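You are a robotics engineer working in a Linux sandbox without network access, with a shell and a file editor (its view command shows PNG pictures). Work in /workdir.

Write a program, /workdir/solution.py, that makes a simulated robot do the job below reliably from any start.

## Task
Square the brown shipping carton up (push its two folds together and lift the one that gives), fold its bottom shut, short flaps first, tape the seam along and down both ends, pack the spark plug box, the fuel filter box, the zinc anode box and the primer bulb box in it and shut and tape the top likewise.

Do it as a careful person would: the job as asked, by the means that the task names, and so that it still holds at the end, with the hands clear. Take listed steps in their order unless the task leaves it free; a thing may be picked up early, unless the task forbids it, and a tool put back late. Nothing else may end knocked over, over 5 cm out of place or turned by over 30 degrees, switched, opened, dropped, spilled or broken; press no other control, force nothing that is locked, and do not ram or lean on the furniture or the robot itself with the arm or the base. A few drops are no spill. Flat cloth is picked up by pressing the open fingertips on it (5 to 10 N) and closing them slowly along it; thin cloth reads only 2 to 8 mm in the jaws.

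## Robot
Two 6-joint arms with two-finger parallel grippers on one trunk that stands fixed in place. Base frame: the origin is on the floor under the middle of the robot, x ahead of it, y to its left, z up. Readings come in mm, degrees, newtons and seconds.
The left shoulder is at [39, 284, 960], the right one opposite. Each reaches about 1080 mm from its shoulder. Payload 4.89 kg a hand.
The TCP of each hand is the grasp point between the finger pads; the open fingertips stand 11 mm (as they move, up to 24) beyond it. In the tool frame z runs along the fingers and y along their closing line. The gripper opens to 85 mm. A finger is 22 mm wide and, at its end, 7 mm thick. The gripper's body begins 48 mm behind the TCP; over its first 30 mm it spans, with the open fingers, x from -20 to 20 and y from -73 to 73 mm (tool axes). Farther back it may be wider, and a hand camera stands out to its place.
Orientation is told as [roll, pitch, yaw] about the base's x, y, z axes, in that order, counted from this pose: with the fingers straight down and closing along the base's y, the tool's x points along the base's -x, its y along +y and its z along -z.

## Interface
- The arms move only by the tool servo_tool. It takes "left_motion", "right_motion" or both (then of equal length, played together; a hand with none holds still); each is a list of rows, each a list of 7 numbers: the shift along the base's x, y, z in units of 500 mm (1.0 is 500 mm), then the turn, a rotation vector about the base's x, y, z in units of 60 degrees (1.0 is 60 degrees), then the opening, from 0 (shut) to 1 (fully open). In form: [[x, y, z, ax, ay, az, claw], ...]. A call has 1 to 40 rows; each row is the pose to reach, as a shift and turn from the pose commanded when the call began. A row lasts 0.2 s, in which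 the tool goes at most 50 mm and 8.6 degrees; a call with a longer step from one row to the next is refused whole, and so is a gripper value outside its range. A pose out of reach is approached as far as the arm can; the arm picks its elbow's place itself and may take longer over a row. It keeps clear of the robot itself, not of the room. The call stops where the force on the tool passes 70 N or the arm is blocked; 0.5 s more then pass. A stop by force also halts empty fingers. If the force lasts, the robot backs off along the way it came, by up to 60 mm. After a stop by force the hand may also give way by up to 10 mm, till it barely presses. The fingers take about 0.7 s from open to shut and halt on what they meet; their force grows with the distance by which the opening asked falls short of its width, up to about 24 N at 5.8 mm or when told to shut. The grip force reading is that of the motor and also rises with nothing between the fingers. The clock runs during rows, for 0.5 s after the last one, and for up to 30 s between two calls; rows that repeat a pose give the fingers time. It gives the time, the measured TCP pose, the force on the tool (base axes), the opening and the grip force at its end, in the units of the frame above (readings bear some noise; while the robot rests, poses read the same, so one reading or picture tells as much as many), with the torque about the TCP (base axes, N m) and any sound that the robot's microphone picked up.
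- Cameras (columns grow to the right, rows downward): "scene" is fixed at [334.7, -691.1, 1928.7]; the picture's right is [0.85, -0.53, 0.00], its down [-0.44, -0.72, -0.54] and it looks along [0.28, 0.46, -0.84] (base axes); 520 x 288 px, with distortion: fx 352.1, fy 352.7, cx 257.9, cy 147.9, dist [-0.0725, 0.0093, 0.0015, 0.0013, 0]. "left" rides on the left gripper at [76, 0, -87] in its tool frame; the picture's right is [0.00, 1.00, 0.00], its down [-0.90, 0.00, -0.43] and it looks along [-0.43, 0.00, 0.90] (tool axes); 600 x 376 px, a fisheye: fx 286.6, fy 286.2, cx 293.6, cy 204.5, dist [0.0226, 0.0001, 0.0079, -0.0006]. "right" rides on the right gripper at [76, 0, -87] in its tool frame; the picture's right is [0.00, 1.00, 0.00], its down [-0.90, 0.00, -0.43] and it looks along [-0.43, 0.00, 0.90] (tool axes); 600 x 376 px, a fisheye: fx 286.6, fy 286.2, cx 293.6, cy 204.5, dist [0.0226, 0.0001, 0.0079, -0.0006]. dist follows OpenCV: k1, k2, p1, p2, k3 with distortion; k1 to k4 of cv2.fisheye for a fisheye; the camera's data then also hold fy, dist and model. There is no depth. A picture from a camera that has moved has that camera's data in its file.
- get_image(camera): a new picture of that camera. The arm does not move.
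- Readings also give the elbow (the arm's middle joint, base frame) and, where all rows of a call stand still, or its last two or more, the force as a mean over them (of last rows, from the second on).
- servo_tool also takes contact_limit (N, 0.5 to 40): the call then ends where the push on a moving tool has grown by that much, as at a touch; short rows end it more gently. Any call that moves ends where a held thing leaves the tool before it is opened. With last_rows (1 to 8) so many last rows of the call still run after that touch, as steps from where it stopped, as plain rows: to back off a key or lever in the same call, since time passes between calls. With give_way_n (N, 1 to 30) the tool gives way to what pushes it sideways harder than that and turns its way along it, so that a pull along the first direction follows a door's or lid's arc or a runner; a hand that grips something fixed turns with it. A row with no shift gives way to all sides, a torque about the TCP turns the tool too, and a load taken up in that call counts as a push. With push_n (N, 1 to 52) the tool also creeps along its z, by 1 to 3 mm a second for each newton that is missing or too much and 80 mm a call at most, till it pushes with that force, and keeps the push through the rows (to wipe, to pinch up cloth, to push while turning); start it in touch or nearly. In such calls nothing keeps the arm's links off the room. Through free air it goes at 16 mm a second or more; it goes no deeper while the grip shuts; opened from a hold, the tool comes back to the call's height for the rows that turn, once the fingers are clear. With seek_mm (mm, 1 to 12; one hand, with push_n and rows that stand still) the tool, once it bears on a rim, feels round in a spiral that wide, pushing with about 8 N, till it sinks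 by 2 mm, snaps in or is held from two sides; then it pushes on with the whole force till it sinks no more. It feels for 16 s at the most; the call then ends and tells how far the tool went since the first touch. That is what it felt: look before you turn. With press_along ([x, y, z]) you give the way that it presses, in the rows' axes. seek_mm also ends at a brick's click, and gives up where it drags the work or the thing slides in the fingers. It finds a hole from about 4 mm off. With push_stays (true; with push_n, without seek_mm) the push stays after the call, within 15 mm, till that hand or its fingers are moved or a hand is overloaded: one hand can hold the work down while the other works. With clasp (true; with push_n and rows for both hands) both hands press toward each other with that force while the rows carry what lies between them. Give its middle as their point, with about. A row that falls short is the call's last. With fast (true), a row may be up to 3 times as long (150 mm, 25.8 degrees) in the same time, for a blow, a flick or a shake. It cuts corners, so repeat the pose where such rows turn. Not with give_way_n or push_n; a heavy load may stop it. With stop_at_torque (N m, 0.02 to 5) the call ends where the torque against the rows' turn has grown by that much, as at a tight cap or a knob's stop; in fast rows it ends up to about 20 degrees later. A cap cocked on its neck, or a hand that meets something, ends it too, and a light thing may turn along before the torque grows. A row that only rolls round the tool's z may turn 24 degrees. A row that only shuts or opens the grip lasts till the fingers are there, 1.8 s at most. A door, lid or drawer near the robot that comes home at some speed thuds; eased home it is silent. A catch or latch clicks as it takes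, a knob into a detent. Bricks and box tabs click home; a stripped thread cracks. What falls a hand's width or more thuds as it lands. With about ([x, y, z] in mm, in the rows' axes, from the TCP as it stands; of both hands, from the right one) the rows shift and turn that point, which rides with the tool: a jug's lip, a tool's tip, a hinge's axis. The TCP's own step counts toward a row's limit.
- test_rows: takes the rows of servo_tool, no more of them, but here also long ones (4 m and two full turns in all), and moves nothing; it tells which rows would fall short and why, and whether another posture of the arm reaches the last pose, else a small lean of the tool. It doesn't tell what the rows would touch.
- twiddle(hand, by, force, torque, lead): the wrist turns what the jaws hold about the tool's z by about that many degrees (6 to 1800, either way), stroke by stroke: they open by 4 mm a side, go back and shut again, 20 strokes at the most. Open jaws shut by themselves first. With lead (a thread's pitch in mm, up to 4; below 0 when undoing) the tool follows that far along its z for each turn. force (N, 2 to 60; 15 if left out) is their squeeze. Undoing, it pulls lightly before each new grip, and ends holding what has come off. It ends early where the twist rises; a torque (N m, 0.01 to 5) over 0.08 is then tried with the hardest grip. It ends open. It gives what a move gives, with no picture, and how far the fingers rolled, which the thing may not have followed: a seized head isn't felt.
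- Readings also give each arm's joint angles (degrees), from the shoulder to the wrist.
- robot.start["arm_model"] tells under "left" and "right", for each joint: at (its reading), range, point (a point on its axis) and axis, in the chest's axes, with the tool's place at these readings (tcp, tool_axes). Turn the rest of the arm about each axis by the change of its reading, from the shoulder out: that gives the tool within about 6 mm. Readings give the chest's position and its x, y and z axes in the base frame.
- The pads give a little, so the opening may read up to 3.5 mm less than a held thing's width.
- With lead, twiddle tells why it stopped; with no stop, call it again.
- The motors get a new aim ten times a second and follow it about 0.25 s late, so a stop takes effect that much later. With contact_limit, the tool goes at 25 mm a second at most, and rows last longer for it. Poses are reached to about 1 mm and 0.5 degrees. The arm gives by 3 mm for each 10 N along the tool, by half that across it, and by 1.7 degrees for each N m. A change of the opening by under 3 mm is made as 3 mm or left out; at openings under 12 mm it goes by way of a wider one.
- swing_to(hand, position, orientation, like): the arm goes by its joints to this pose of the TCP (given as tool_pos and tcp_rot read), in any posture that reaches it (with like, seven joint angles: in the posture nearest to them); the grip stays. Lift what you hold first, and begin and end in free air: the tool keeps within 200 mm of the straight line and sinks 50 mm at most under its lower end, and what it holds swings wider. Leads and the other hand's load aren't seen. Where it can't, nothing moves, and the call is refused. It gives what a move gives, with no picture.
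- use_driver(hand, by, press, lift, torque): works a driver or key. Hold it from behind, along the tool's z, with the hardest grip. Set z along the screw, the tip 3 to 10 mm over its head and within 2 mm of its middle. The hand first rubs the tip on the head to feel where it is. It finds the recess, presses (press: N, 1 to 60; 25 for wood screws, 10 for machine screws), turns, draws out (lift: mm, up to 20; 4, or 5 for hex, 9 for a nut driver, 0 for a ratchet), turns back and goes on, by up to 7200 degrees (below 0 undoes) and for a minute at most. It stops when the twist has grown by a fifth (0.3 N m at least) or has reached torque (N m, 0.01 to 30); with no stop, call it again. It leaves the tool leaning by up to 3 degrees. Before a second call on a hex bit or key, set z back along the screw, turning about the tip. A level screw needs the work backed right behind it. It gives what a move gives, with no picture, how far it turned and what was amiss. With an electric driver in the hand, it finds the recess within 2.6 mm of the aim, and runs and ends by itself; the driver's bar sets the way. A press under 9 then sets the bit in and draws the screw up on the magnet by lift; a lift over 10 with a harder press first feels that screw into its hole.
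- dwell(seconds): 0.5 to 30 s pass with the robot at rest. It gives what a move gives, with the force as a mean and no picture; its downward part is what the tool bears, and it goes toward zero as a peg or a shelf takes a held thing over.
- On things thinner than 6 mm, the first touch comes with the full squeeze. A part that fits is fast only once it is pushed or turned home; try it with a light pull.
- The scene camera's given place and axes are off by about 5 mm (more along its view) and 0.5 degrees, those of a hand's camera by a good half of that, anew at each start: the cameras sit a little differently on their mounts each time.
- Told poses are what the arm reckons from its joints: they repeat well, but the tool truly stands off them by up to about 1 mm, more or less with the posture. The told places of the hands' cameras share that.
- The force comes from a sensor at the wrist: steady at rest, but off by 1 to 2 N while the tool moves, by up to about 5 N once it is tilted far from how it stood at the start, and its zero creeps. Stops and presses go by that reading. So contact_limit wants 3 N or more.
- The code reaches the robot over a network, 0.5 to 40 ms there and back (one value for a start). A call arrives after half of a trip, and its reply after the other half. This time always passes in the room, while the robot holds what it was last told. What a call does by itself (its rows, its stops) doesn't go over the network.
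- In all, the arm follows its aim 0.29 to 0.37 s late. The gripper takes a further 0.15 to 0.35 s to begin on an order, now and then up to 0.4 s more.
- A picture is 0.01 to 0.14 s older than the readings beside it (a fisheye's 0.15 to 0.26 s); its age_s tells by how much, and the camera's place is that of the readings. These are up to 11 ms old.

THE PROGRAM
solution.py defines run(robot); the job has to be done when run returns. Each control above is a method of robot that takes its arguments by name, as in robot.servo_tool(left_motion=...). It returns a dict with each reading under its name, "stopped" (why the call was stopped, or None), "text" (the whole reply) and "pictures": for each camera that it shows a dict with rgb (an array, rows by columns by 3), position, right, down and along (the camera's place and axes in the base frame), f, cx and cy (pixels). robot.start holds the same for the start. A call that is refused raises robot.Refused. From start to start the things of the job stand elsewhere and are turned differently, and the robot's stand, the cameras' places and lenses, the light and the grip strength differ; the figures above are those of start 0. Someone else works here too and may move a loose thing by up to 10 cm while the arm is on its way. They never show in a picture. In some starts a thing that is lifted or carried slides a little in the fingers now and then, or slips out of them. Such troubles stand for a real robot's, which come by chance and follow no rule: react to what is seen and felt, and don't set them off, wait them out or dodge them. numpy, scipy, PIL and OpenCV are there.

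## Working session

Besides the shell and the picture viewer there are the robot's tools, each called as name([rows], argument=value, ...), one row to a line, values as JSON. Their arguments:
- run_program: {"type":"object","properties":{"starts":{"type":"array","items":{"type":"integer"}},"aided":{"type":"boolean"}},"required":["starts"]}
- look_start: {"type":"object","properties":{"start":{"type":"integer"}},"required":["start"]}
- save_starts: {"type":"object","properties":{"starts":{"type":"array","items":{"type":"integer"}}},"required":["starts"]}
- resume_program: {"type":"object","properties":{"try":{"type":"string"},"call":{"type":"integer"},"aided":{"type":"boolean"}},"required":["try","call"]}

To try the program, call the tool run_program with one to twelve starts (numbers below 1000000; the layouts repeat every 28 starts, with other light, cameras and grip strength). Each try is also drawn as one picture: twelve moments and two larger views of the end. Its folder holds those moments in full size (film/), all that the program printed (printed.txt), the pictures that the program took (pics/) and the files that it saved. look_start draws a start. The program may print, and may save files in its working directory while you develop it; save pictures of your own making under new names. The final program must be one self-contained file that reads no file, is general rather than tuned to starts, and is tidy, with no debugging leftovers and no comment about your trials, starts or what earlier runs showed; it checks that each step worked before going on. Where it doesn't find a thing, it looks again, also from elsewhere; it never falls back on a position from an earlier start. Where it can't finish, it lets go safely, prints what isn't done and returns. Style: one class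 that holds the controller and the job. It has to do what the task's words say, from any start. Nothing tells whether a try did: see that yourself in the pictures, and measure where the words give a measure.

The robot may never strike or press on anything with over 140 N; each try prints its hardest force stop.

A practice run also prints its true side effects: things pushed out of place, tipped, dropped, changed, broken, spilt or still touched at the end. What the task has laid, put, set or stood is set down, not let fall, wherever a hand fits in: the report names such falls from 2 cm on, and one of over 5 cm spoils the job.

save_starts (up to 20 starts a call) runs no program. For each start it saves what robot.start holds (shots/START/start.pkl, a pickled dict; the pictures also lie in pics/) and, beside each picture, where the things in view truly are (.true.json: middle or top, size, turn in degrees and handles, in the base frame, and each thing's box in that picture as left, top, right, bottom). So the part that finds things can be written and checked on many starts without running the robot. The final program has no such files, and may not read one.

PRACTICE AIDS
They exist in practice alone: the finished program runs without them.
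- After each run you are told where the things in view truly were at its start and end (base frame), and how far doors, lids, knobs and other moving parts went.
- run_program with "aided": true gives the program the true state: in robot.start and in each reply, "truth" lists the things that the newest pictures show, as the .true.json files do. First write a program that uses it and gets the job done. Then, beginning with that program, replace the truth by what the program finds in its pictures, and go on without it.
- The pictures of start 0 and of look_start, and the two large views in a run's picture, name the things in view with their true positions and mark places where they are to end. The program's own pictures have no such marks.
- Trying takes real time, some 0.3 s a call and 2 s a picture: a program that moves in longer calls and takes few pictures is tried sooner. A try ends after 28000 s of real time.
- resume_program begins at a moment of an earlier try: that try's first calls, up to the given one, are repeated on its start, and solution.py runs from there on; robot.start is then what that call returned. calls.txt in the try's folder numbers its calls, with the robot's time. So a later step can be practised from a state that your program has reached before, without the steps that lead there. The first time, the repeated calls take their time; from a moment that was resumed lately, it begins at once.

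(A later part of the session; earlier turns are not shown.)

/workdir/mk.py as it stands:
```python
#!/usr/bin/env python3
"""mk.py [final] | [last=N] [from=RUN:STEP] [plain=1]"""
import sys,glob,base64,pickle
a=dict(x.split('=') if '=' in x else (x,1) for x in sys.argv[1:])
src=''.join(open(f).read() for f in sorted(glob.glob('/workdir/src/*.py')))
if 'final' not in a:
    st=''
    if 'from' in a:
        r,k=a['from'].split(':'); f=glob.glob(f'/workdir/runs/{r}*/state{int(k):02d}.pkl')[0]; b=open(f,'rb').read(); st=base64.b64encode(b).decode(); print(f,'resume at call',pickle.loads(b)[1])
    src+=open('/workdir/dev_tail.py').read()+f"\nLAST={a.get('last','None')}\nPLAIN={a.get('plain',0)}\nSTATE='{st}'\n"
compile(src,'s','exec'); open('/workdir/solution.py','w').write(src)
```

run_program(starts=[290,291,292,294,295,296,297,298,299,302,304,305])

```text
start 290: the program ran to its end; ended at 780 s after 334 calls; force stops 0; side effects: none; picture: runs/052_start290/film.png
truly, at the start (base frame, mm): brown shipping carton middle [849.0, -72.0, 742.0], turned -120.0 degrees; spark plug box middle [669.0, 348.0, 754.0], turned 60.0 degrees; brown shipping carton inside top [811.0, -50.0, 818.0], turned -120.0 degrees; fuel filter box middle [749.0, 105.0, 760.0], turned -161.0 degrees; zinc anode box middle [732.0, 202.0, 755.0], turned 119.0 degrees; primer bulb box middle [904.0, 153.0, 761.0], turned -60.0 degrees; brown shipping carton back bottom flap middle [697.0, -157.0, 751.0], turned to 0.0 degrees (shut 90.0, open 0.0); brown shipping carton right bottom flap middle [682.0, -189.0, 744.0], turned to -0.0 degrees (shut 90.0, open 0.0); brown shipping carton back wall middle [773.0, -202.0, 751.0], turned to 178.0 degrees (shut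 90.0, open 0.0); brown shipping carton right wall middle [756.0, -232.0, 744.0], turned to 2.0 degrees (shut 90.0, open 0.0); brown shipping carton front bottom flap middle [772.0, -28.0, 742.0], turned to 0.0 degrees (shut 90.0, open 0.0); brown shipping carton back top flap middle [850.0, -247.0, 751.0], turned to 0.0 degrees (shut 90.0, open 0.0); brown shipping carton right top flap middle [829.0, -275.0, 744.0], turned to -0.0 degrees (shut 90.0, open 0.0); brown shipping carton left bottom flap middle [793.0, 1.0, 748.0], turned to 0.0 degrees (shut 90.0, open 0.0); brown shipping carton left wall middle [867.0, -42.0, 748.0], turned to 2.0 degrees (shut 90.0, open 0.0); brown shipping carton front top flap middle [926.0, -117.0, 742.0], turned to 0.0 degrees (shut 90.0, open 0.0)
truly, at the end (base frame, mm): brown shipping carton middle [778.0, -61.0, 792.0], turned -46.0 degrees; brown shipping carton back top flap middle [697.0, -143.0, 843.0], turned to 90.0 degrees (shut 90.0, open 0.0); brown shipping carton right top flap middle [775.0, -168.0, 839.0], turned to 89.8 degrees (shut 90.0, open 0.0)
truly, parts that move: brown shipping carton back bottom flap turns from 90 (shut) to 0 (open) degrees: 0 at the start, -0.1 to 90.3 on the way, 90 at the end; brown shipping carton right bottom flap turns from 90 (shut) to 0 (open) degrees: -0 at the start, -0 to 93.8 on the way, 89.7 at the end; brown shipping carton back wall turns from 90 (shut) to 0 (open) degrees: 178 at the start, 45 to 178 on the way, 91 at the end; brown shipping carton right wall turns from 90 (shut) to 0 (open) degrees: 2 at the start, 2 to 135 on the way, 89 at the end; brown shipping carton front bottom flap turns from 90 (shut) to 0 (open) degrees: 0 at the start, -0.1 to 90 on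 the way, 89.9 at the end; brown shipping carton back top flap turns from 90 (shut) to 0 (open) degrees: 0 at the start, -0.8 to 90.3 on the way, 90 at the end; brown shipping carton right top flap turns from 90 (shut) to 0 (open) degrees: -0 at the start, -0.1 to 92.3 on the way, 89.8 at the end; brown shipping carton left bottom flap turns from 90 (shut) to 0 (open) degrees: 0 at the start, 0 to 93.8 on the way, 89.7 at the end
The carton is packed and taped.

start 291: the program ran to its end; ended at 832 s after 349 calls; force stops 0; side effects: none; picture: runs/052_start291/film.png
truly, at the start (base frame, mm): brown shipping carton middle [825.0, -45.0, 742.0], turned -90.0 degrees; spark plug box middle [794.0, 121.0, 754.0], turned 87.0 degrees; brown shipping carton inside top [780.0, -45.0, 818.0], turned -90.0 degrees; fuel filter box middle [978.0, 171.0, 760.0], turned -100.0 degrees; zinc anode box middle [868.0, 328.0, 755.0], turned -104.0 degrees; primer bulb box middle [730.0, 368.0, 761.0], turned -177.0 degrees; brown shipping carton back bottom flap middle [736.0, -195.0, 751.0], turned to 0.0 degrees (shut 90.0, open 0.0); brown shipping carton front bottom flap middle [736.0, -45.0, 742.0], turned to 0.0 degrees (shut 90.0, open 0.0); brown shipping carton left bottom flap middle [740.0, -10.0, 748.0], turned to 0.0 degrees (shut 90.0, open 0.0); brown shipping carton back wall middle [825.0, -195.0, 751.0], turned to 178.0 degrees (shut 90.0, open 0.0); brown shipping carton left wall middle [825.0, -10.0, 748.0], turned to 2.0 degrees (shut 90.0, open 0.0)
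truly, at the end (base frame, mm): brown shipping carton middle [777.0, -58.0, 792.0], turned -46.0 degrees; brown shipping carton back top flap middle [696.0, -141.0, 843.0], turned to 89.7 degrees (shut 90.0, open 0.0); brown shipping carton right top flap middle [774.0, -166.0, 839.0], turned to 89.7 degrees (shut 90.0, open 0.0)
truly, parts that move: brown shipping carton back bottom flap turns from 90 (shut) to 0 (open) degrees: 0 at the start, -0.3 to 90.3 on the way, 90 at the end; brown shipping carton front bottom flap turns from 90 (shut) to 0 (open) degrees: 0 at the start, 0 to 90 on the way, 90 at the end; brown shipping carton left bottom flap turns from 90 (shut) to 0 (open) degrees: 0 at the start, 0 to 93 on the way, 89.7 at the end; brown shipping carton back wall turns from 90 (shut) to 0 (open) degrees: 178 at the start, 45 to 178 on the way, 91 at the end; brown shipping carton left wall turns from 90 (shut) to 0 (open) degrees: 2 at the start, 2 to 135 on the way, 89 at the end; brown shipping carton left top flap turns from 90 (shut) to 0 (open) degrees: 0 at the start, 0 to 90 on the way, 89.7 at the end; brown shipping carton front top flap turns from 90 (shut) to 0 (open) degrees: 0 at the start, 0 to 90.3 on the way, 90 at the end; brown shipping carton back top flap turns from 90 (shut) to 0 (open) degrees: 0 at the start, -1.7 to 90.1 on the way, 89.7 at the end
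The carton is packed and taped.

start 292: the program ran to its end; ended at 863 s after 372 calls; force stops 0; side effects: none; picture: runs/052_start292/film.png
truly, at the start (base frame, mm): brown shipping carton middle [851.0, -170.0, 742.0], turned -85.0 degrees; spark plug box middle [721.0, 14.0, 754.0], turned 172.0 degrees; brown shipping carton inside top [807.0, -175.0, 818.0], turned -85.0 degrees; fuel filter box middle [833.0, 143.0, 760.0], turned -58.0 degrees; zinc anode box middle [829.0, 1.0, 755.0], turned -101.0 degrees; primer bulb box middle [995.0, 79.0, 761.0], turned 158.0 degrees; brown shipping carton back bottom flap middle [777.0, -328.0, 751.0], turned to 0.0 degrees (shut 90.0, open 0.0); brown shipping carton back wall middle [866.0, -320.0, 751.0], turned to 178.0 degrees (shut 90.0, open 0.0); brown shipping carton front bottom flap middle [763.0, -179.0, 742.0], turned to 0.0 degrees (shut 90.0, open 0.0); brown shipping carton left bottom flap middle [764.0, -143.0, 748.0], turned to 0.0 degrees (shut 90.0, open 0.0); brown shipping carton left wall middle [848.0, -135.0, 748.0], turned to 2.0 degrees (shut 90.0, open 0.0); brown shipping carton back top flap middle [954.0, -311.0, 751.0], turned to 0.0 degrees (shut 90.0, open 0.0); red tape gun middle [851.0, -554.0, 769.0], turned 21.0 degrees; brown shipping carton front top flap middle [940.0, -162.0, 742.0], turned to 0.0 degrees (shut 90.0, open 0.0); brown shipping carton left top flap middle [933.0, -127.0, 748.0], turned to 0.0 degrees (shut 90.0, open 0.0)
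truly, at the end (base frame, mm): brown shipping carton middle [779.0, -61.0, 792.0], turned -46.0 degrees; brown shipping carton back top flap middle [698.0, -143.0, 843.0], turned to 90.0 degrees (shut 90.0, open 0.0); brown shipping carton right top flap middle [776.0, -169.0, 839.0], turned to 89.8 degrees (shut 90.0, open 0.0)
truly, parts that move: brown shipping carton back bottom flap turns from 90 (shut) to 0 (open) degrees: 0 at the start, -0.2 to 90.3 on the way, 90 at the end; brown shipping carton back wall turns from 90 (shut) to 0 (open) degrees: 178 at the start, 45 to 178 on the way, 90.8 at the end; brown shipping carton front bottom flap turns from 90 (shut) to 0 (open) degrees: 0 at the start, -0.1 to 90 on the way, 90 at the end; brown shipping carton left bottom flap turns from 90 (shut) to 0 (open) degrees: 0 at the start, 0 to 93.3 on the way, 89.7 at the end; brown shipping carton left wall turns from 90 (shut) to 0 (open) degrees: 2 at the start, 2 to 135 on the way, 89.2 at the end; brown shipping carton back top flap turns from 90 (shut) to 0 (open) degrees: 0 at the start, -0.6 to 90.3 on the way, 90 at the end; brown shipping carton front top flap turns from 90 (shut) to 0 (open) degrees: 0 at the start, 0 to 90.3 on the way, 90.1 at the end; brown shipping carton left top flap turns from 90 (shut) to 0 (open) degrees: 0 at the start, 0 to 92.6 on the way, 89.8 at the end
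The carton is packed and taped.

start 294: the program ran to its end; ended at 896 s after 376 calls; force stops 0; side effects: none; picture: runs/052_start294/film.png
truly, at the start (base frame, mm): brown shipping carton middle [747.0, -220.0, 742.0], turned -80.0 degrees; spark plug box middle [707.0, -7.0, 754.0], turned 90.0 degrees; brown shipping carton inside top [703.0, -228.0, 818.0], turned -80.0 degrees; fuel filter box middle [880.0, 154.0, 760.0], turned 121.0 degrees; zinc anode box middle [739.0, 198.0, 755.0], turned -43.0 degrees; primer bulb box middle [869.0, 12.0, 761.0], turned 12.0 degrees; brown shipping carton back bottom flap middle [686.0, -383.0, 751.0], turned to 0.0 degrees (shut 90.0, open 0.0); brown shipping carton back wall middle [774.0, -368.0, 751.0], turned to 178.0 degrees (shut 90.0, open 0.0); brown shipping carton front bottom flap middle [660.0, -236.0, 742.0], turned to 0.0 degrees (shut 90.0, open 0.0); brown shipping carton back top flap middle [861.0, -352.0, 751.0], turned to 0.0 degrees (shut 90.0, open 0.0); brown shipping carton left bottom flap middle [657.0, -201.0, 748.0], turned to 0.0 degrees (shut 90.0, open 0.0); brown shipping carton left wall middle [741.0, -186.0, 748.0], turned to 2.0 degrees (shut 90.0, open 0.0); brown shipping carton front top flap middle [834.0, -204.0, 742.0], turned to 0.0 degrees (shut 90.0, open 0.0); brown shipping carton left top flap middle [824.0, -171.0, 748.0], turned to 0.0 degrees (shut 90.0, open 0.0); red tape gun middle [862.0, -639.0, 769.0], turned 12.0 degrees
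truly, at the end (base frame, mm): brown shipping carton middle [778.0, -61.0, 792.0], turned -45.0 degrees; brown shipping carton back top flap middle [697.0, -143.0, 843.0], turned to 90.0 degrees (shut 90.0, open 0.0); brown shipping carton right top flap middle [776.0, -168.0, 839.0], turned to 89.8 degrees (shut 90.0, open 0.0)
truly, parts that move: brown shipping carton back bottom flap turns from 90 (shut) to 0 (open) degrees: 0 at the start, 0 to 90.3 on the way, 90 at the end; brown shipping carton back wall turns from 90 (shut) to 0 (open) degrees: 178 at the start, 45 to 178 on the way, 90.6 at the end; brown shipping carton front bottom flap turns from 90 (shut) to 0 (open) degrees: 0 at the start, 0 to 90.1 on the way, 90 at the end; brown shipping carton back top flap turns from 90 (shut) to 0 (open) degrees: 0 at the start, -1.6 to 90.3 on the way, 90 at the end; brown shipping carton left bottom flap turns from 90 (shut) to 0 (open) degrees: 0 at the start, 0 to 93.9 on the way, 89.7 at the end; brown shipping carton left wall turns from 90 (shut) to 0 (open) degrees: 2 at the start, 2 to 135 on the way, 89.4 at the end; brown shipping carton front top flap turns from 90 (shut) to 0 (open) degrees: 0 at the start, 0 to 90.3 on the way, 90.2 at the end; brown shipping carton left top flap turns from 90 (shut) to 0 (open) degrees: 0 at the start, 0 to 92.3 on the way, 89.8 at the end
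Trouble while trying to pack the spark plug box: stopped in row 20 (left hand): the held thing left the tool; the commanded pose is now the measured one
Trouble while trying to shut and tape the top: stopped in row 7 (right hand): the held thing left the tool; the commanded pose is now the measured one
The carton is packed and taped.

start 295: the program ran to its end; ended at 846 s after 356 calls; force stops 0; side effects: none; picture: runs/052_start295/film.png
truly, at the start (base frame, mm): brown shipping carton middle [825.0, -95.0, 742.0], turned -90.0 degrees; spark plug box middle [670.0, 137.0, 754.0], turned -101.0 degrees; brown shipping carton inside top [780.0, -95.0, 818.0], turned -90.0 degrees; fuel filter box middle [805.0, 282.0, 760.0], turned 24.0 degrees; zinc anode box middle [763.0, 166.0, 755.0], turned 162.0 degrees; primer bulb box middle [932.0, 124.0, 761.0], turned -7.0 degrees; brown shipping carton back bottom flap middle [736.0, -245.0, 751.0], turned to 0.0 degrees (shut 90.0, open 0.0); brown shipping carton right bottom flap middle [740.0, -280.0, 744.0], turned to -0.0 degrees (shut 90.0, open 0.0); brown shipping carton back wall middle [825.0, -245.0, 751.0], turned to 178.0 degrees (shut 90.0, open 0.0); brown shipping carton front bottom flap middle [736.0, -95.0, 742.0], turned to 0.0 degrees (shut 90.0, open 0.0); brown shipping carton back top flap middle [914.0, -245.0, 751.0], turned to 0.0 degrees (shut 90.0, open 0.0); brown shipping carton left bottom flap middle [740.0, -60.0, 748.0], turned to 0.0 degrees (shut 90.0, open 0.0); brown shipping carton left wall middle [825.0, -60.0, 748.0], turned to 2.0 degrees (shut 90.0, open 0.0); red tape gun middle [844.0, -506.0, 769.0], turned 10.0 degrees; brown shipping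 carton front top flap middle [914.0, -95.0, 742.0], turned to 0.0 degrees (shut 90.0, open 0.0); brown shipping carton left top flap middle [910.0, -60.0, 748.0], turned to 0.0 degrees (shut 90.0, open 0.0)
truly, at the end (base frame, mm): brown shipping carton middle [779.0, -61.0, 792.0], turned -46.0 degrees; brown shipping carton back top flap middle [698.0, -142.0, 843.0], turned to 89.7 degrees (shut 90.0, open 0.0); brown shipping carton right top flap middle [776.0, -168.0, 839.0], turned to 89.7 degrees (shut 90.0, open 0.0)
truly, parts that move: brown shipping carton back bottom flap turns from 90 (shut) to 0 (open) degrees: 0 at the start, -0.4 to 90.3 on the way, 90 at the end; brown shipping carton right bottom flap turns from 90 (shut) to 0 (open) degrees: -0 at the start, -0.2 to 93.4 on the way, 89.7 at the end; brown shipping carton back wall turns from 90 (shut) to 0 (open) degrees: 178 at the start, 45 to 178 on the way, 90.8 at the end; brown shipping carton front bottom flap turns from 90 (shut) to 0 (open) degrees: 0 at the start, 0 to 90.1 on the way, 90 at the end; brown shipping carton back top flap turns from 90 (shut) to 0 (open) degrees: 0 at the start, -0.7 to 90.1 on the way, 89.7 at the end; brown shipping carton left bottom flap turns from 90 (shut) to 0 (open) degrees: 0 at the start, 0 to 93.1 on the way, 89.7 at the end; brown shipping carton left wall turns from 90 (shut) to 0 (open) degrees: 2 at the start, 2 to 135 on the way, 89.2 at the end; brown shipping carton front top flap turns from 90 (shut) to 0 (open) degrees: 0 at the start, 0 to 90.3 on the way, 90 at the end
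The carton is packed and taped.

start 296: the program ran to its end; ended at 995 s after 419 calls; force stops 0; side effects: none; picture: runs/052_start296/film.png
truly, at the start (base frame, mm): brown shipping carton middle [810.0, -209.0, 742.0], turned -65.0 degrees; spark plug box middle [850.0, 27.0, 754.0], turned -81.0 degrees; brown shipping carton inside top [770.0, -228.0, 818.0], turned -65.0 degrees; fuel filter box middle [938.0, 126.0, 760.0], turned 119.0 degrees; zinc anode box middle [718.0, 159.0, 755.0], turned 52.0 degrees; primer bulb box middle [684.0, -8.0, 761.0], turned 56.0 degrees; brown shipping carton left bottom flap middle [718.0, -214.0, 748.0], turned to 0.0 degrees (shut 90.0, open 0.0); brown shipping carton front bottom flap middle [730.0, -247.0, 742.0], turned to 0.0 degrees (shut 90.0, open 0.0); brown shipping carton back bottom flap middle [794.0, -383.0, 751.0], turned to 0.0 degrees (shut 90.0, open 0.0); brown shipping carton left wall middle [795.0, -177.0, 748.0], turned to 2.0 degrees (shut 90.0, open 0.0); brown shipping carton back wall middle [874.0, -345.0, 751.0], turned to 178.0 degrees (shut 90.0, open 0.0); brown shipping carton left top flap middle [872.0, -141.0, 748.0], turned to 0.0 degrees (shut 90.0, open 0.0)
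truly, at the end (base frame, mm): brown shipping carton middle [776.0, -58.0, 792.0], turned -45.0 degrees; brown shipping carton back top flap middle [695.0, -140.0, 843.0], turned to 89.7 degrees (shut 90.0, open 0.0); brown shipping carton right top flap middle [774.0, -165.0, 839.0], turned to 89.7 degrees (shut 90.0, open 0.0)
truly, parts that move: brown shipping carton left bottom flap turns from 90 (shut) to 0 (open) degrees: 0 at the start, 0 to 93.3 on the way, 89.7 at the end; brown shipping carton front bottom flap turns from 90 (shut) to 0 (open) degrees: 0 at the start, 0 to 90.3 on the way, 90 at the end; brown shipping carton back bottom flap turns from 90 (shut) to 0 (open) degrees: 0 at the start, -0.2 to 90.3 on the way, 90 at the end; brown shipping carton left wall turns from 90 (shut) to 0 (open) degrees: 2 at the start, 2 to 135 on the way, 89.5 at the end; brown shipping carton back wall turns from 90 (shut) to 0 (open) degrees: 178 at the start, 45 to 178 on the way, 90.5 at the end; brown shipping carton left top flap turns from 90 (shut) to 0 (open) degrees: 0 at the start, 0 to 90 on the way, 89.7 at the end; brown shipping carton front top flap turns from 90 (shut) to 0 (open) degrees: 0 at the start, 0 to 90.3 on the way, 90 at the end; brown shipping carton back top flap turns from 90 (shut) to 0 (open) degrees: 0 at the start, -0.7 to 90.1 on the way, 89.7 at the end
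Trouble while trying to shut and tape the top: stopped in row 10 (right hand): the held thing left the tool; the commanded pose is now the measured one
The carton is packed and taped.

start 297: the program ran to its end; ended at 461 s after 214 calls; force stops 0; side effects: none; picture: runs/052_start297/film.png
truly, at the start (base frame, mm): brown shipping carton middle [762.0, -69.0, 742.0], turned -84.0 degrees; spark plug box middle [705.0, 222.0, 754.0], turned 43.0 degrees; brown shipping carton inside top [718.0, -73.0, 818.0], turned -84.0 degrees; fuel filter box middle [877.0, 264.0, 760.0], turned 112.0 degrees; zinc anode box middle [843.0, 94.0, 755.0], turned 9.0 degrees; primer bulb box middle [976.0, 29.0, 761.0], turned -114.0 degrees; brown shipping carton back bottom flap middle [689.0, -227.0, 751.0], turned to 0.0 degrees (shut 90.0, open 0.0); brown shipping carton back wall middle [777.0, -218.0, 751.0], turned to 178.0 degrees (shut 90.0, open 0.0); brown shipping carton front bottom flap middle [674.0, -77.0, 742.0], turned to 0.0 degrees (shut 90.0, open 0.0); brown shipping carton left bottom flap middle [674.0, -42.0, 748.0], turned to 0.0 degrees (shut 90.0, open 0.0); brown shipping carton left wall middle [759.0, -34.0, 748.0], turned to 2.0 degrees (shut 90.0, open 0.0); brown shipping carton back top flap middle [866.0, -209.0, 751.0], turned to 0.0 degrees (shut 90.0, open 0.0); brown shipping carton left top flap middle [843.0, -25.0, 748.0], turned to 0.0 degrees (shut 90.0, open 0.0); brown shipping carton front top flap middle [851.0, -60.0, 742.0], turned to 0.0 degrees (shut 90.0, open 0.0)
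truly, at the end (base frame, mm): brown shipping carton middle [362.0, -39.0, 159.0], turned -82.0 degrees; spark plug box middle [700.0, 225.0, 754.0], turned 180.0 degrees; fuel filter box middle [820.0, 273.0, 760.0], turned 114.0 degrees; zinc anode box middle [865.0, 120.0, 755.0], turned -180.0 degrees; primer bulb box middle [933.0, 325.0, 761.0], turned -112.0 degrees
truly, parts that move: brown shipping carton back bottom flap turns from 90 (shut) to 0 (open) degrees: 0 at the start, -0.4 to 73.4 on the way, 67.8 at the end; brown shipping carton back wall turns from 90 (shut) to 0 (open) degrees: 178 at the start, 45 to 178 on the way, 92.6 at the end; brown shipping carton front bottom flap turns from 90 (shut) to 0 (open) degrees: 0 at the start, -5.4 to 0.3 on the way, -3.9 at the end; brown shipping carton left bottom flap turns from 90 (shut) to 0 (open) degrees: 0 at the start, 0 to 93.2 on the way, 87.3 at the end; brown shipping carton left wall turns from 90 (shut) to 0 (open) degrees: 2 at the start, 2 to 135 on the way, 87.4 at the end; brown shipping carton back top flap turns from 90 (shut) to 0 (open) degrees: 0 at the start, 0 to 18.3 on the way, 8.6 at the end; brown shipping carton left top flap turns from 90 (shut) to 0 (open) degrees: 0 at the start, -1.4 to 0.4 on the way, -1 at the end; brown shipping carton front top flap turns from 90 (shut) to 0 (open) degrees: 0 at the start, -0.2 to 1.4 on the way, 1.3 at the end
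Trouble while trying to shut and tape the bottom: the gun is not as it should be in the hand
Trouble while trying to shut and tape the bottom: the carton is not to be seen
Trouble while trying to shut and tape the bottom: the carton is not to be seen
Trouble while trying to shut and tape the bottom: the carton is not to be seen
Not done: shut and tape the bottom, turn the carton back, lay the carton on its side, stand the carton upright, pack the spark plug box, pack the fuel filter box, pack the zinc anode box, pack the primer bulb box, turn the packed carton, shut and tape the top, clear the hands

start 298: the program ran to its end; ended at 819 s after 348 calls; force stops 0; side effects: none; picture: runs/052_start298/film.png
truly, at the start (base frame, mm): brown shipping carton middle [847.0, -188.0, 742.0], turned -85.0 degrees; spark plug box middle [713.0, -44.0, 754.0], turned -87.0 degrees; brown shipping carton inside top [802.0, -191.0, 818.0], turned -85.0 degrees; fuel filter box middle [826.0, 312.0, 760.0], turned 26.0 degrees; zinc anode box middle [817.0, 152.0, 755.0], turned 30.0 degrees; primer bulb box middle [869.0, 35.0, 761.0], turned -142.0 degrees; brown shipping carton back bottom flap middle [771.0, -345.0, 751.0], turned to 0.0 degrees (shut 90.0, open 0.0); brown shipping carton front bottom flap middle [758.0, -195.0, 742.0], turned to 0.0 degrees (shut 90.0, open 0.0); brown shipping carton back wall middle [860.0, -337.0, 751.0], turned to 178.0 degrees (shut 90.0, open 0.0); brown shipping carton left bottom flap middle [759.0, -160.0, 748.0], turned to 0.0 degrees (shut 90.0, open 0.0); brown shipping carton left wall middle [844.0, -153.0, 748.0], turned to 2.0 degrees (shut 90.0, open 0.0); brown shipping carton back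 top flap middle [948.0, -329.0, 751.0], turned to 0.0 degrees (shut 90.0, open 0.0); brown shipping carton front top flap middle [935.0, -180.0, 742.0], turned to 0.0 degrees (shut 90.0, open 0.0); brown shipping carton left top flap middle [928.0, -145.0, 748.0], turned to 0.0 degrees (shut 90.0, open 0.0)
truly, at the end (base frame, mm): brown shipping carton middle [812.0, -57.0, 792.0], turned -46.0 degrees; brown shipping carton back top flap middle [732.0, -140.0, 843.0], turned to 90.0 degrees (shut 90.0, open 0.0)
truly, parts that move: brown shipping carton back bottom flap turns from 90 (shut) to 0 (open) degrees: 0 at the start, -0.5 to 90.3 on the way, 90 at the end; brown shipping carton front bottom flap turns from 90 (shut) to 0 (open) degrees: 0 at the start, -0.1 to 90.1 on the way, 90 at the end; brown shipping carton back wall turns from 90 (shut) to 0 (open) degrees: 178 at the start, 45 to 178 on the way, 91.4 at the end; brown shipping carton left bottom flap turns from 90 (shut) to 0 (open) degrees: 0 at the start, 0 to 93.4 on the way, 89.7 at the end; brown shipping carton left wall turns from 90 (shut) to 0 (open) degrees: 2 at the start, 2 to 135 on the way, 88.6 at the end; brown shipping carton back top flap turns from 90 (shut) to 0 (open) degrees: 0 at the start, -1.1 to 90.3 on the way, 90 at the end; brown shipping carton front top flap turns from 90 (shut) to 0 (open) degrees: 0 at the start, -0.2 to 90.3 on the way, 90.1 at the end; brown shipping carton left top flap turns from 90 (shut) to 0 (open) degrees: 0 at the start, 0 to 90 on the way, 89.8 at the end
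The carton is packed and taped.

start 299: the program ran to its end; ended at 928 s after 401 calls; force stops 0; side effects: none; picture: runs/052_start299/film.png
truly, at the start (base frame, mm): brown shipping carton middle [726.0, -182.0, 742.0], turned -93.0 degrees; spark plug box middle [713.0, 103.0, 754.0], turned -32.0 degrees; brown shipping carton inside top [681.0, -180.0, 818.0], turned -93.0 degrees; fuel filter box middle [685.0, 259.0, 760.0], turned 172.0 degrees; zinc anode box middle [789.0, 224.0, 755.0], turned 17.0 degrees; primer bulb box middle [861.0, 39.0, 761.0], turned -10.0 degrees; brown shipping carton back bottom flap middle [630.0, -327.0, 751.0], turned to 0.0 degrees (shut 90.0, open 0.0); brown shipping carton back wall middle [719.0, -331.0, 751.0], turned to 178.0 degrees (shut 90.0, open 0.0); brown shipping carton front bottom flap middle [637.0, -178.0, 742.0], turned to 0.0 degrees (shut 90.0, open 0.0); brown shipping carton left bottom flap middle [643.0, -143.0, 748.0], turned to 0.0 degrees (shut 90.0, open 0.0); brown shipping carton back top flap middle [808.0, -335.0, 751.0], turned to 0.0 degrees (shut 90.0, open 0.0); brown shipping carton left wall middle [728.0, -146.0, 748.0], turned to 2.0 degrees (shut 90.0, open 0.0); brown shipping carton front top flap middle [815.0, -186.0, 742.0], turned to 0.0 degrees (shut 90.0, open 0.0); red tape gun middle [760.0, -583.0, 769.0], turned 11.0 degrees; brown shipping carton left top flap middle [812.0, -150.0, 748.0], turned to 0.0 degrees (shut 90.0, open 0.0)
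truly, at the end (base frame, mm): brown shipping carton middle [773.0, -54.0, 792.0], turned -45.0 degrees; brown shipping carton back top flap middle [693.0, -137.0, 843.0], turned to 89.8 degrees (shut 90.0, open 0.0); brown shipping carton right top flap middle [771.0, -162.0, 839.0], turned to 89.7 degrees (shut 90.0, open 0.0)
truly, parts that move: brown shipping carton back bottom flap turns from 90 (shut) to 0 (open) degrees: 0 at the start, 0 to 90.3 on the way, 90 at the end; brown shipping carton back wall turns from 90 (shut) to 0 (open) degrees: 178 at the start, 45 to 178 on the way, 90.9 at the end; brown shipping carton front bottom flap turns from 90 (shut) to 0 (open) degrees: 0 at the start, 0 to 90.3 on the way, 90 at the end; brown shipping carton left bottom flap turns from 90 (shut) to 0 (open) degrees: 0 at the start, 0 to 92.9 on the way, 89.7 at the end; brown shipping carton back top flap turns from 90 (shut) to 0 (open) degrees: 0 at the start, -1.3 to 90.1 on the way, 89.8 at the end; brown shipping carton left wall turns from 90 (shut) to 0 (open) degrees: 2 at the start, 2 to 135 on the way, 89.1 at the end; brown shipping carton front top flap turns from 90 (shut) to 0 (open) degrees: 0 at the start, 0 to 90.3 on the way, 90 at the end; brown shipping carton left top flap turns from 90 (shut) to 0 (open) degrees: 0 at the start, 0 to 90 on the way, 89.7 at the end
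Trouble while trying to pack the zinc anode box: stopped in row 4 (left hand): the held thing left the tool; the commanded pose is now the measured one
Trouble while trying to shut and tape the top: stopped in row 6 (right hand): the held thing left the tool; the commanded pose is now the measured one
The carton is packed and taped.

start 302: the program ran to its end; ended at 1103 s after 462 calls; force stops 0; side effects: none; picture: runs/052_start302/film.png
truly, at the start (base frame, mm): spark plug box middle [801.0, 309.0, 754.0], turned 88.0 degrees; brown shipping carton inside top [761.0, -90.0, 818.0], turned -95.0 degrees; fuel filter box middle [708.0, 362.0, 760.0], turned -26.0 degrees; zinc anode box middle [765.0, 120.0, 755.0], turned -111.0 degrees; primer bulb box middle [974.0, 269.0, 761.0], turned -61.0 degrees; brown shipping carton back bottom flap middle [705.0, -236.0, 751.0], turned to 0.0 degrees (shut 90.0, open 0.0); brown shipping carton front bottom flap middle [717.0, -87.0, 742.0], turned to 0.0 degrees (shut 90.0, open 0.0); brown shipping carton left bottom flap middle [724.0, -52.0, 748.0], turned to 0.0 degrees (shut 90.0, open 0.0); brown shipping carton back wall middle [793.0, -243.0, 751.0], turned to 178.0 degrees (shut 90.0, open 0.0); brown shipping carton left wall middle [808.0, -59.0, 748.0], turned to 2.0 degrees (shut 90.0, open 0.0)
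truly, at the end (base frame, mm): brown shipping carton middle [755.0, -39.0, 792.0], turned -44.0 degrees; zinc anode box middle [736.0, -128.0, 802.0], turned -44.0 degrees; primer bulb box middle [666.0, -58.0, 796.0], turned 136.0 degrees; brown shipping carton back top flap middle [668.0, -127.0, 867.0], turned to 51.4 degrees (shut 90.0, open 0.0); brown shipping carton right top flap middle [754.0, -145.0, 841.0], turned to 87.1 degrees (shut 90.0, open 0.0)
truly, parts that move: brown shipping carton back bottom flap turns from 90 (shut) to 0 (open) degrees: 0 at the start, 0 to 90.3 on the way, 90 at the end; brown shipping carton front bottom flap turns from 90 (shut) to 0 (open) degrees: 0 at the start, 0 to 90.3 on the way, 90 at the end; brown shipping carton left bottom flap turns from 90 (shut) to 0 (open) degrees: 0 at the start, 0 to 93.3 on the way, 89.7 at the end; brown shipping carton back wall turns from 90 (shut) to 0 (open) degrees: 178 at the start, 45 to 178 on the way, 90.1 at the end; brown shipping carton left wall turns from 90 (shut) to 0 (open) degrees: 2 at the start, 2 to 135 on the way, 89.9 at the end; brown shipping carton left top flap turns from 90 (shut) to 0 (open) degrees: 0 at the start, 0 to 91.7 on the way, 88.6 at the end; brown shipping carton front top flap turns from 90 (shut) to 0 (open) degrees: 0 at the start, -0.4 to 90.3 on the way, 73.2 at the end; brown shipping carton back top flap turns from 90 (shut) to 0 (open) degrees: 0 at the start, -0.9 to 90 on the way, 51.4 at the end
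Trouble while trying to shut and tape the bottom: the tape doesn't run all the way
Trouble while trying to shut and tape the bottom: stopped in row 6 (right hand): the held thing left the tool; the commanded pose is now the measured one
Trouble while trying to shut and tape the top: a hand can't get there
Trouble while trying to shut and tape the top: a hand can't get there
Trouble while trying to shut and tape the top: a hand can't get there
Trouble while trying to shut and tape the top: a hand can't get there
Not done: shut and tape the top, clear the hands

start 304: the program ran to its end; ended at 903 s after 392 calls; force stops 0; side effects: none; picture: runs/052_start304/film.png
truly, at the start (base frame, mm): spark plug box middle [786.0, 12.0, 754.0], turned 100.0 degrees; brown shipping carton inside top [884.0, -204.0, 818.0], turned -134.0 degrees; fuel filter box middle [775.0, 220.0, 760.0], turned 107.0 degrees; zinc anode box middle [884.0, 6.0, 755.0], turned 157.0 degrees; primer bulb box middle [822.0, 114.0, 761.0], turned 26.0 degrees; brown shipping carton right bottom flap middle [726.0, -309.0, 744.0], turned to -0.0 degrees (shut 90.0, open 0.0); brown shipping carton back bottom flap middle [747.0, -281.0, 751.0], turned to 0.0 degrees (shut 90.0, open 0.0); brown shipping carton right wall middle [786.0, -368.0, 744.0], turned to 2.0 degrees (shut 90.0, open 0.0); brown shipping carton back wall middle [811.0, -343.0, 751.0], turned to 178.0 degrees (shut 90.0, open 0.0); brown shipping carton back top flap middle [875.0, -405.0, 751.0], turned to 0.0 degrees (shut 90.0, open 0.0); brown shipping carton front bottom flap middle [852.0, -174.0, 742.0], turned to 0.0 degrees (shut 90.0, open 0.0); red tape gun middle [844.0, -606.0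, 769.0], turned 10.0 degrees; brown shipping carton left bottom flap middle [879.0, -151.0, 748.0], turned to 0.0 degrees (shut 90.0, open 0.0); brown shipping carton left wall middle [940.0, -210.0, 748.0], turned to 2.0 degrees (shut 90.0, open 0.0); brown shipping carton front top flap middle [979.0, -298.0, 742.0], turned to 0.0 degrees (shut 90.0, open 0.0)
truly, at the end (base frame, mm): brown shipping carton middle [776.0, -60.0, 792.0], turned -45.0 degrees; brown shipping carton back top flap middle [695.0, -143.0, 843.0], turned to 90.0 degrees (shut 90.0, open 0.0); brown shipping carton right top flap middle [774.0, -167.0, 839.0], turned to 89.8 degrees (shut 90.0, open 0.0)
truly, parts that move: brown shipping carton right bottom flap turns from 90 (shut) to 0 (open) degrees: -0 at the start, -0 to 94.5 on the way, 89.7 at the end; brown shipping carton back bottom flap turns from 90 (shut) to 0 (open) degrees: 0 at the start, -0.3 to 90.3 on the way, 90 at the end; brown shipping carton right wall turns from 90 (shut) to 0 (open) degrees: 2 at the start, 2 to 90.2 on the way, 89.1 at the end; brown shipping carton back wall turns from 90 (shut) to 0 (open) degrees: 178 at the start, 45 to 178 on the way, 90.9 at the end; brown shipping carton back top flap turns from 90 (shut) to 0 (open) degrees: 0 at the start, -1.6 to 90.3 on the way, 90 at the end; brown shipping carton front bottom flap turns from 90 (shut) to 0 (open) degrees: 0 at the start, -0.1 to 90.1 on the way, 90 at the end; brown shipping carton left bottom flap turns from 90 (shut) to 0 (open) degrees: 0 at the start, 0 to 94 on the way, 89.7 at the end; brown shipping carton left wall turns from 90 (shut) to 0 (open) degrees: 2 at the start, 2 to 135 on the way, 89.1 at the end
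The carton is packed and taped.

start 305: the program ran to its end; ended at 816 s after 351 calls; force stops 0; side effects: none; picture: runs/052_start305/film.png
truly, at the start (base frame, mm): brown shipping carton middle [835.0, -170.0, 742.0], turned -90.0 degrees; spark plug box middle [660.0, 153.0, 754.0], turned -46.0 degrees; brown shipping carton inside top [790.0, -171.0, 818.0], turned -90.0 degrees; fuel filter box middle [775.0, 189.0, 760.0], turned -118.0 degrees; zinc anode box middle [912.0, 170.0, 755.0], turned 11.0 degrees; primer bulb box middle [813.0, 44.0, 761.0], turned -135.0 degrees; brown shipping carton back bottom flap middle [747.0, -321.0, 751.0], turned to 0.0 degrees (shut 90.0, open 0.0); brown shipping carton front bottom flap middle [746.0, -171.0, 742.0], turned to 0.0 degrees (shut 90.0, open 0.0); brown shipping carton left bottom flap middle [750.0, -136.0, 748.0], turned to 0.0 degrees (shut 90.0, open 0.0); brown shipping carton back wall middle [835.0, -320.0, 751.0], turned to 178.0 degrees (shut 90.0, open 0.0); red tape gun middle [789.0, -511.0, 769.0], turned 30.0 degrees; brown shipping carton left wall middle [835.0, -135.0, 748.0], turned to 2.0 degrees (shut 90.0, open 0.0)
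truly, at the end (base frame, mm): brown shipping carton middle [777.0, -60.0, 792.0], turned -46.0 degrees; brown shipping carton back top flap middle [696.0, -142.0, 843.0], turned to 89.7 degrees (shut 90.0, open 0.0); brown shipping carton right top flap middle [775.0, -167.0, 839.0], turned to 89.7 degrees (shut 90.0, open 0.0)
truly, parts that move: brown shipping carton back bottom flap turns from 90 (shut) to 0 (open) degrees: 0 at the start, 0 to 90.3 on the way, 90 at the end; brown shipping carton front bottom flap turns from 90 (shut) to 0 (open) degrees: 0 at the start, -0.1 to 90.2 on the way, 90 at the end; brown shipping carton left bottom flap turns from 90 (shut) to 0 (open) degrees: 0 at the start, 0 to 93.4 on the way, 89.7 at the end; brown shipping carton back wall turns from 90 (shut) to 0 (open) degrees: 178 at the start, 45 to 178 on the way, 90.8 at the end; brown shipping carton left wall turns from 90 (shut) to 0 (open) degrees: 2 at the start, 2 to 135 on the way, 89.2 at the end; brown shipping carton left top flap turns from 90 (shut) to 0 (open) degrees: 0 at the start, 0 to 90 on the way, 89.7 at the end; brown shipping carton front top flap turns from 90 (shut) to 0 (open) degrees: 0 at the start, -0.1 to 90.3 on the way, 90 at the end; brown shipping carton back top flap turns from 90 (shut) to 0 (open) degrees: 0 at the start, -1.4 to 90.1 on the way, 89.7 at the end
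The carton is packed and taped.
```

```bash
cd /workdir; ls runs/052_start297 runs/052_start297/pics | head -12; ls runs/052_start297/pics/*.png | tail -32 | xargs -n1 basename | tr '\n' ' '; sed -n '100,103p' runs/052_start297/calls.txt | cut -c1-300
```

```text
runs/052_start297:
calls.txt
film
film.png
pics
printed.txt
solution.py

runs/052_start297/pics:
000_left.json
000_left.png
000_right.json
019_left.png 022_left.png 035_left.png 049_left.png 061_left.png 073_left.png 076_right.png 090_right.png 110_right.png 120_right.png 130_right.png 167_right.png 169_right.png 183_left.png 199_left.png 201_right.png 203_right.png 205_right.png 207_right.png 209_right.png 218_left.png 220_right.png 222_right.png 224_right.png 227_right.png 229_right.png 237_left.png 240_right.png 242_right.png 244_right.png 246_right.png 248_right.png 100 244.7 s servo_tool
101 244.7 s get_image
102 247.3 s servo_tool
103 250.5 s servo_tool
```

View /workdir/runs/052_start297/film.png

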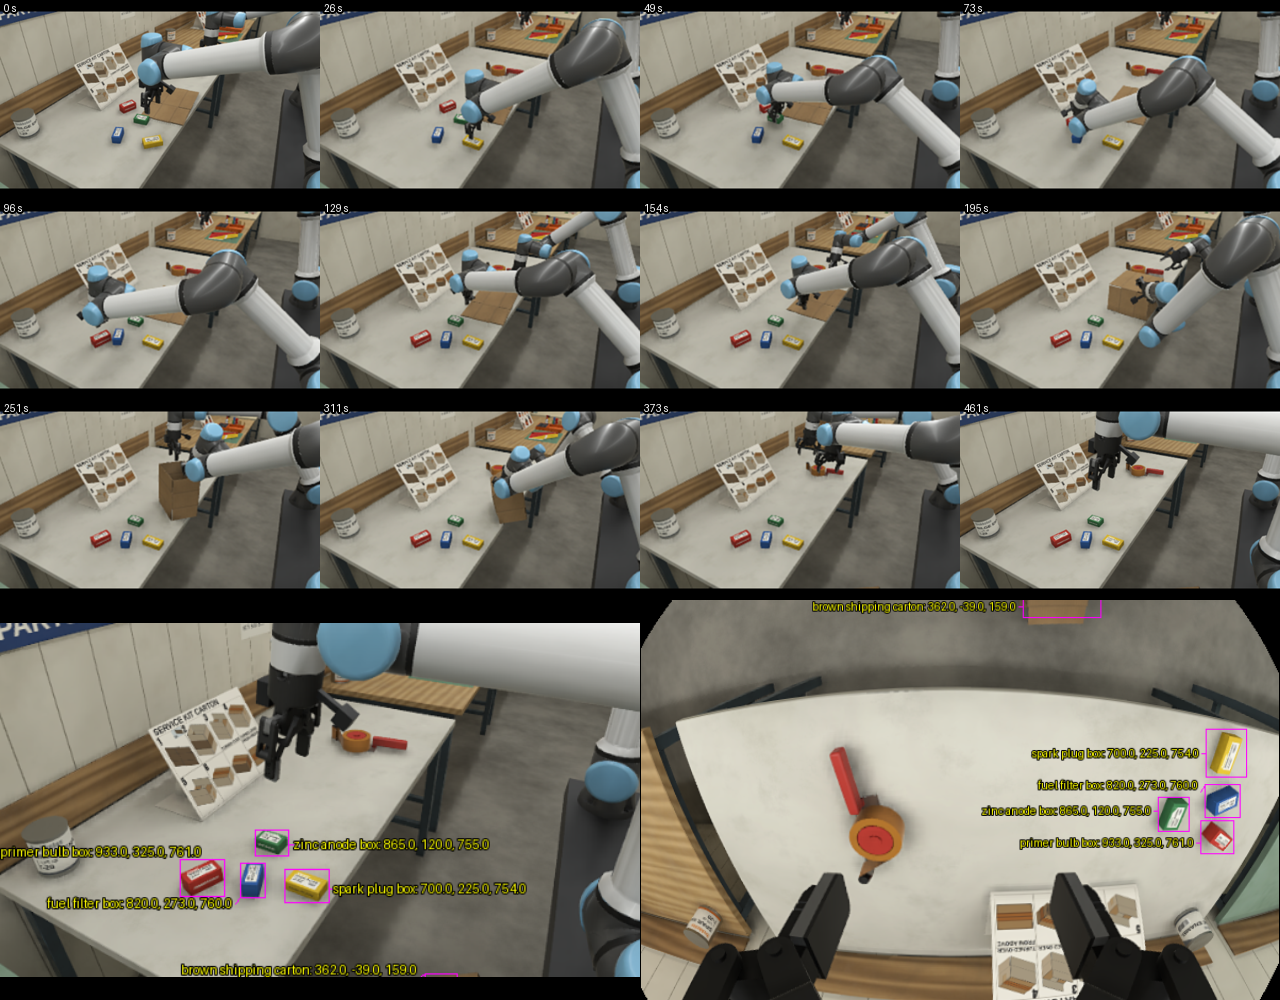

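```bash
cd /workdir; ./mk.py
```

```text
(no output)
```

run_program(starts=[297,302], aided=true)

```text
start 297: the program ran to its end; ended at 844 s after 362 calls; force stops 0; side effects: none; picture: runs/053_start297/film.png
truly, at the start (base frame, mm): brown shipping carton middle [762.0, -69.0, 742.0], turned -84.0 degrees; spark plug box middle [705.0, 222.0, 754.0], turned 43.0 degrees; brown shipping carton inside top [718.0, -73.0, 818.0], turned -84.0 degrees; fuel filter box middle [877.0, 264.0, 760.0], turned 112.0 degrees; zinc anode box middle [843.0, 94.0, 755.0], turned 9.0 degrees; primer bulb box middle [976.0, 29.0, 761.0], turned -114.0 degrees; brown shipping carton back bottom flap middle [689.0, -227.0, 751.0], turned to 0.0 degrees (shut 90.0, open 0.0); brown shipping carton back wall middle [777.0, -218.0, 751.0], turned to 178.0 degrees (shut 90.0, open 0.0); brown shipping carton front bottom flap middle [674.0, -77.0, 742.0], turned to 0.0 degrees (shut 90.0, open 0.0); brown shipping carton left bottom flap middle [674.0, -42.0, 748.0], turned to 0.0 degrees (shut 90.0, open 0.0); brown shipping carton left wall middle [759.0, -34.0, 748.0], turned to 2.0 degrees (shut 90.0, open 0.0); brown shipping carton back top flap middle [866.0, -209.0, 751.0], turned to 0.0 degrees (shut 90.0, open 0.0); brown shipping carton left top flap middle [843.0, -25.0, 748.0], turned to 0.0 degrees (shut 90.0, open 0.0); brown shipping carton front top flap middle [851.0, -60.0, 742.0], turned to 0.0 degrees (shut 90.0, open 0.0)
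truly, at the end (base frame, mm): brown shipping carton middle [777.0, -60.0, 792.0], turned -45.0 degrees; brown shipping carton back top flap middle [697.0, -143.0, 843.0], turned to 89.8 degrees (shut 90.0, open 0.0); brown shipping carton right top flap middle [775.0, -168.0, 839.0], turned to 89.7 degrees (shut 90.0, open 0.0)
truly, parts that move: brown shipping carton back bottom flap turns from 90 (shut) to 0 (open) degrees: 0 at the start, 0 to 90.3 on the way, 90 at the end; brown shipping carton back wall turns from 90 (shut) to 0 (open) degrees: 178 at the start, 45 to 178 on the way, 90.8 at the end; brown shipping carton front bottom flap turns from 90 (shut) to 0 (open) degrees: 0 at the start, 0 to 90.1 on the way, 90 at the end; brown shipping carton left bottom flap turns from 90 (shut) to 0 (open) degrees: 0 at the start, 0 to 93.5 on the way, 89.7 at the end; brown shipping carton left wall turns from 90 (shut) to 0 (open) degrees: 2 at the start, 2 to 135 on the way, 89.2 at the end; brown shipping carton back top flap turns from 90 (shut) to 0 (open) degrees: 0 at the start, -1.4 to 90.1 on the way, 89.8 at the end; brown shipping carton left top flap turns from 90 (shut) to 0 (open) degrees: 0 at the start, 0 to 92.3 on the way, 89.7 at the end; brown shipping carton front top flap turns from 90 (shut) to 0 (open) degrees: 0 at the start, 0 to 90.3 on the way, 90 at the end
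The carton is packed and taped.
calls 362 t 844.2 777,-60,792 -45.0 90 W89 B90,90,90,90 T90,90,90,90

start 302: the program ran to its end; ended at 959 s after 409 calls; force stops 0; side effects: none; picture: runs/053_start302/film.png
truly, at the start (base frame, mm): spark plug box middle [801.0, 309.0, 754.0], turned 88.0 degrees; brown shipping carton inside top [761.0, -90.0, 818.0], turned -95.0 degrees; fuel filter box middle [708.0, 362.0, 760.0], turned -26.0 degrees; zinc anode box middle [765.0, 120.0, 755.0], turned -111.0 degrees; primer bulb box middle [974.0, 269.0, 761.0], turned -61.0 degrees; brown shipping carton back bottom flap middle [705.0, -236.0, 751.0], turned to 0.0 degrees (shut 90.0, open 0.0); brown shipping carton front bottom flap middle [717.0, -87.0, 742.0], turned to 0.0 degrees (shut 90.0, open 0.0); brown shipping carton left bottom flap middle [724.0, -52.0, 748.0], turned to 0.0 degrees (shut 90.0, open 0.0); brown shipping carton back wall middle [793.0, -243.0, 751.0], turned to 178.0 degrees (shut 90.0, open 0.0); brown shipping carton left wall middle [808.0, -59.0, 748.0], turned to 2.0 degrees (shut 90.0, open 0.0)
truly, at the end (base frame, mm): brown shipping carton middle [775.0, -57.0, 792.0], turned -45.0 degrees; brown shipping carton back top flap middle [695.0, -140.0, 843.0], turned to 89.8 degrees (shut 90.0, open 0.0); brown shipping carton right top flap middle [773.0, -164.0, 839.0], turned to 89.7 degrees (shut 90.0, open 0.0)
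truly, parts that move: brown shipping carton back bottom flap turns from 90 (shut) to 0 (open) degrees: 0 at the start, -0.2 to 90.3 on the way, 90 at the end; brown shipping carton front bottom flap turns from 90 (shut) to 0 (open) degrees: 0 at the start, 0 to 90.1 on the way, 90 at the end; brown shipping carton left bottom flap turns from 90 (shut) to 0 (open) degrees: 0 at the start, 0 to 93.3 on the way, 89.7 at the end; brown shipping carton back wall turns from 90 (shut) to 0 (open) degrees: 178 at the start, 45 to 178 on the way, 90.7 at the end; brown shipping carton left wall turns from 90 (shut) to 0 (open) degrees: 2 at the start, 2 to 135 on the way, 89.3 at the end; brown shipping carton left top flap turns from 90 (shut) to 0 (open) degrees: 0 at the start, 0 to 91.7 on the way, 89.7 at the end; brown shipping carton front top flap turns from 90 (shut) to 0 (open) degrees: 0 at the start, 0 to 90.3 on the way, 90 at the end; brown shipping carton back top flap turns from 90 (shut) to 0 (open) degrees: 0 at the start, -1.1 to 90 on the way, 89.8 at the end
Trouble while trying to pack the fuel filter box: stopped in row 10 (left hand): the held thing left the tool; the commanded pose is now the measured one
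Trouble while trying to shut and tape the top: stopped in row 31 (right hand): the held thing left the tool; the commanded pose is now the measured one
Trouble while trying to shut and tape the top: stopped in row 5 (right hand): the held thing left the tool; the commanded pose is now the measured one
The carton is packed and taped.
calls 409 t 959.0 775,-57,792 -45.0 90 W89 B90,90,90,90 T90,90,90,90
```

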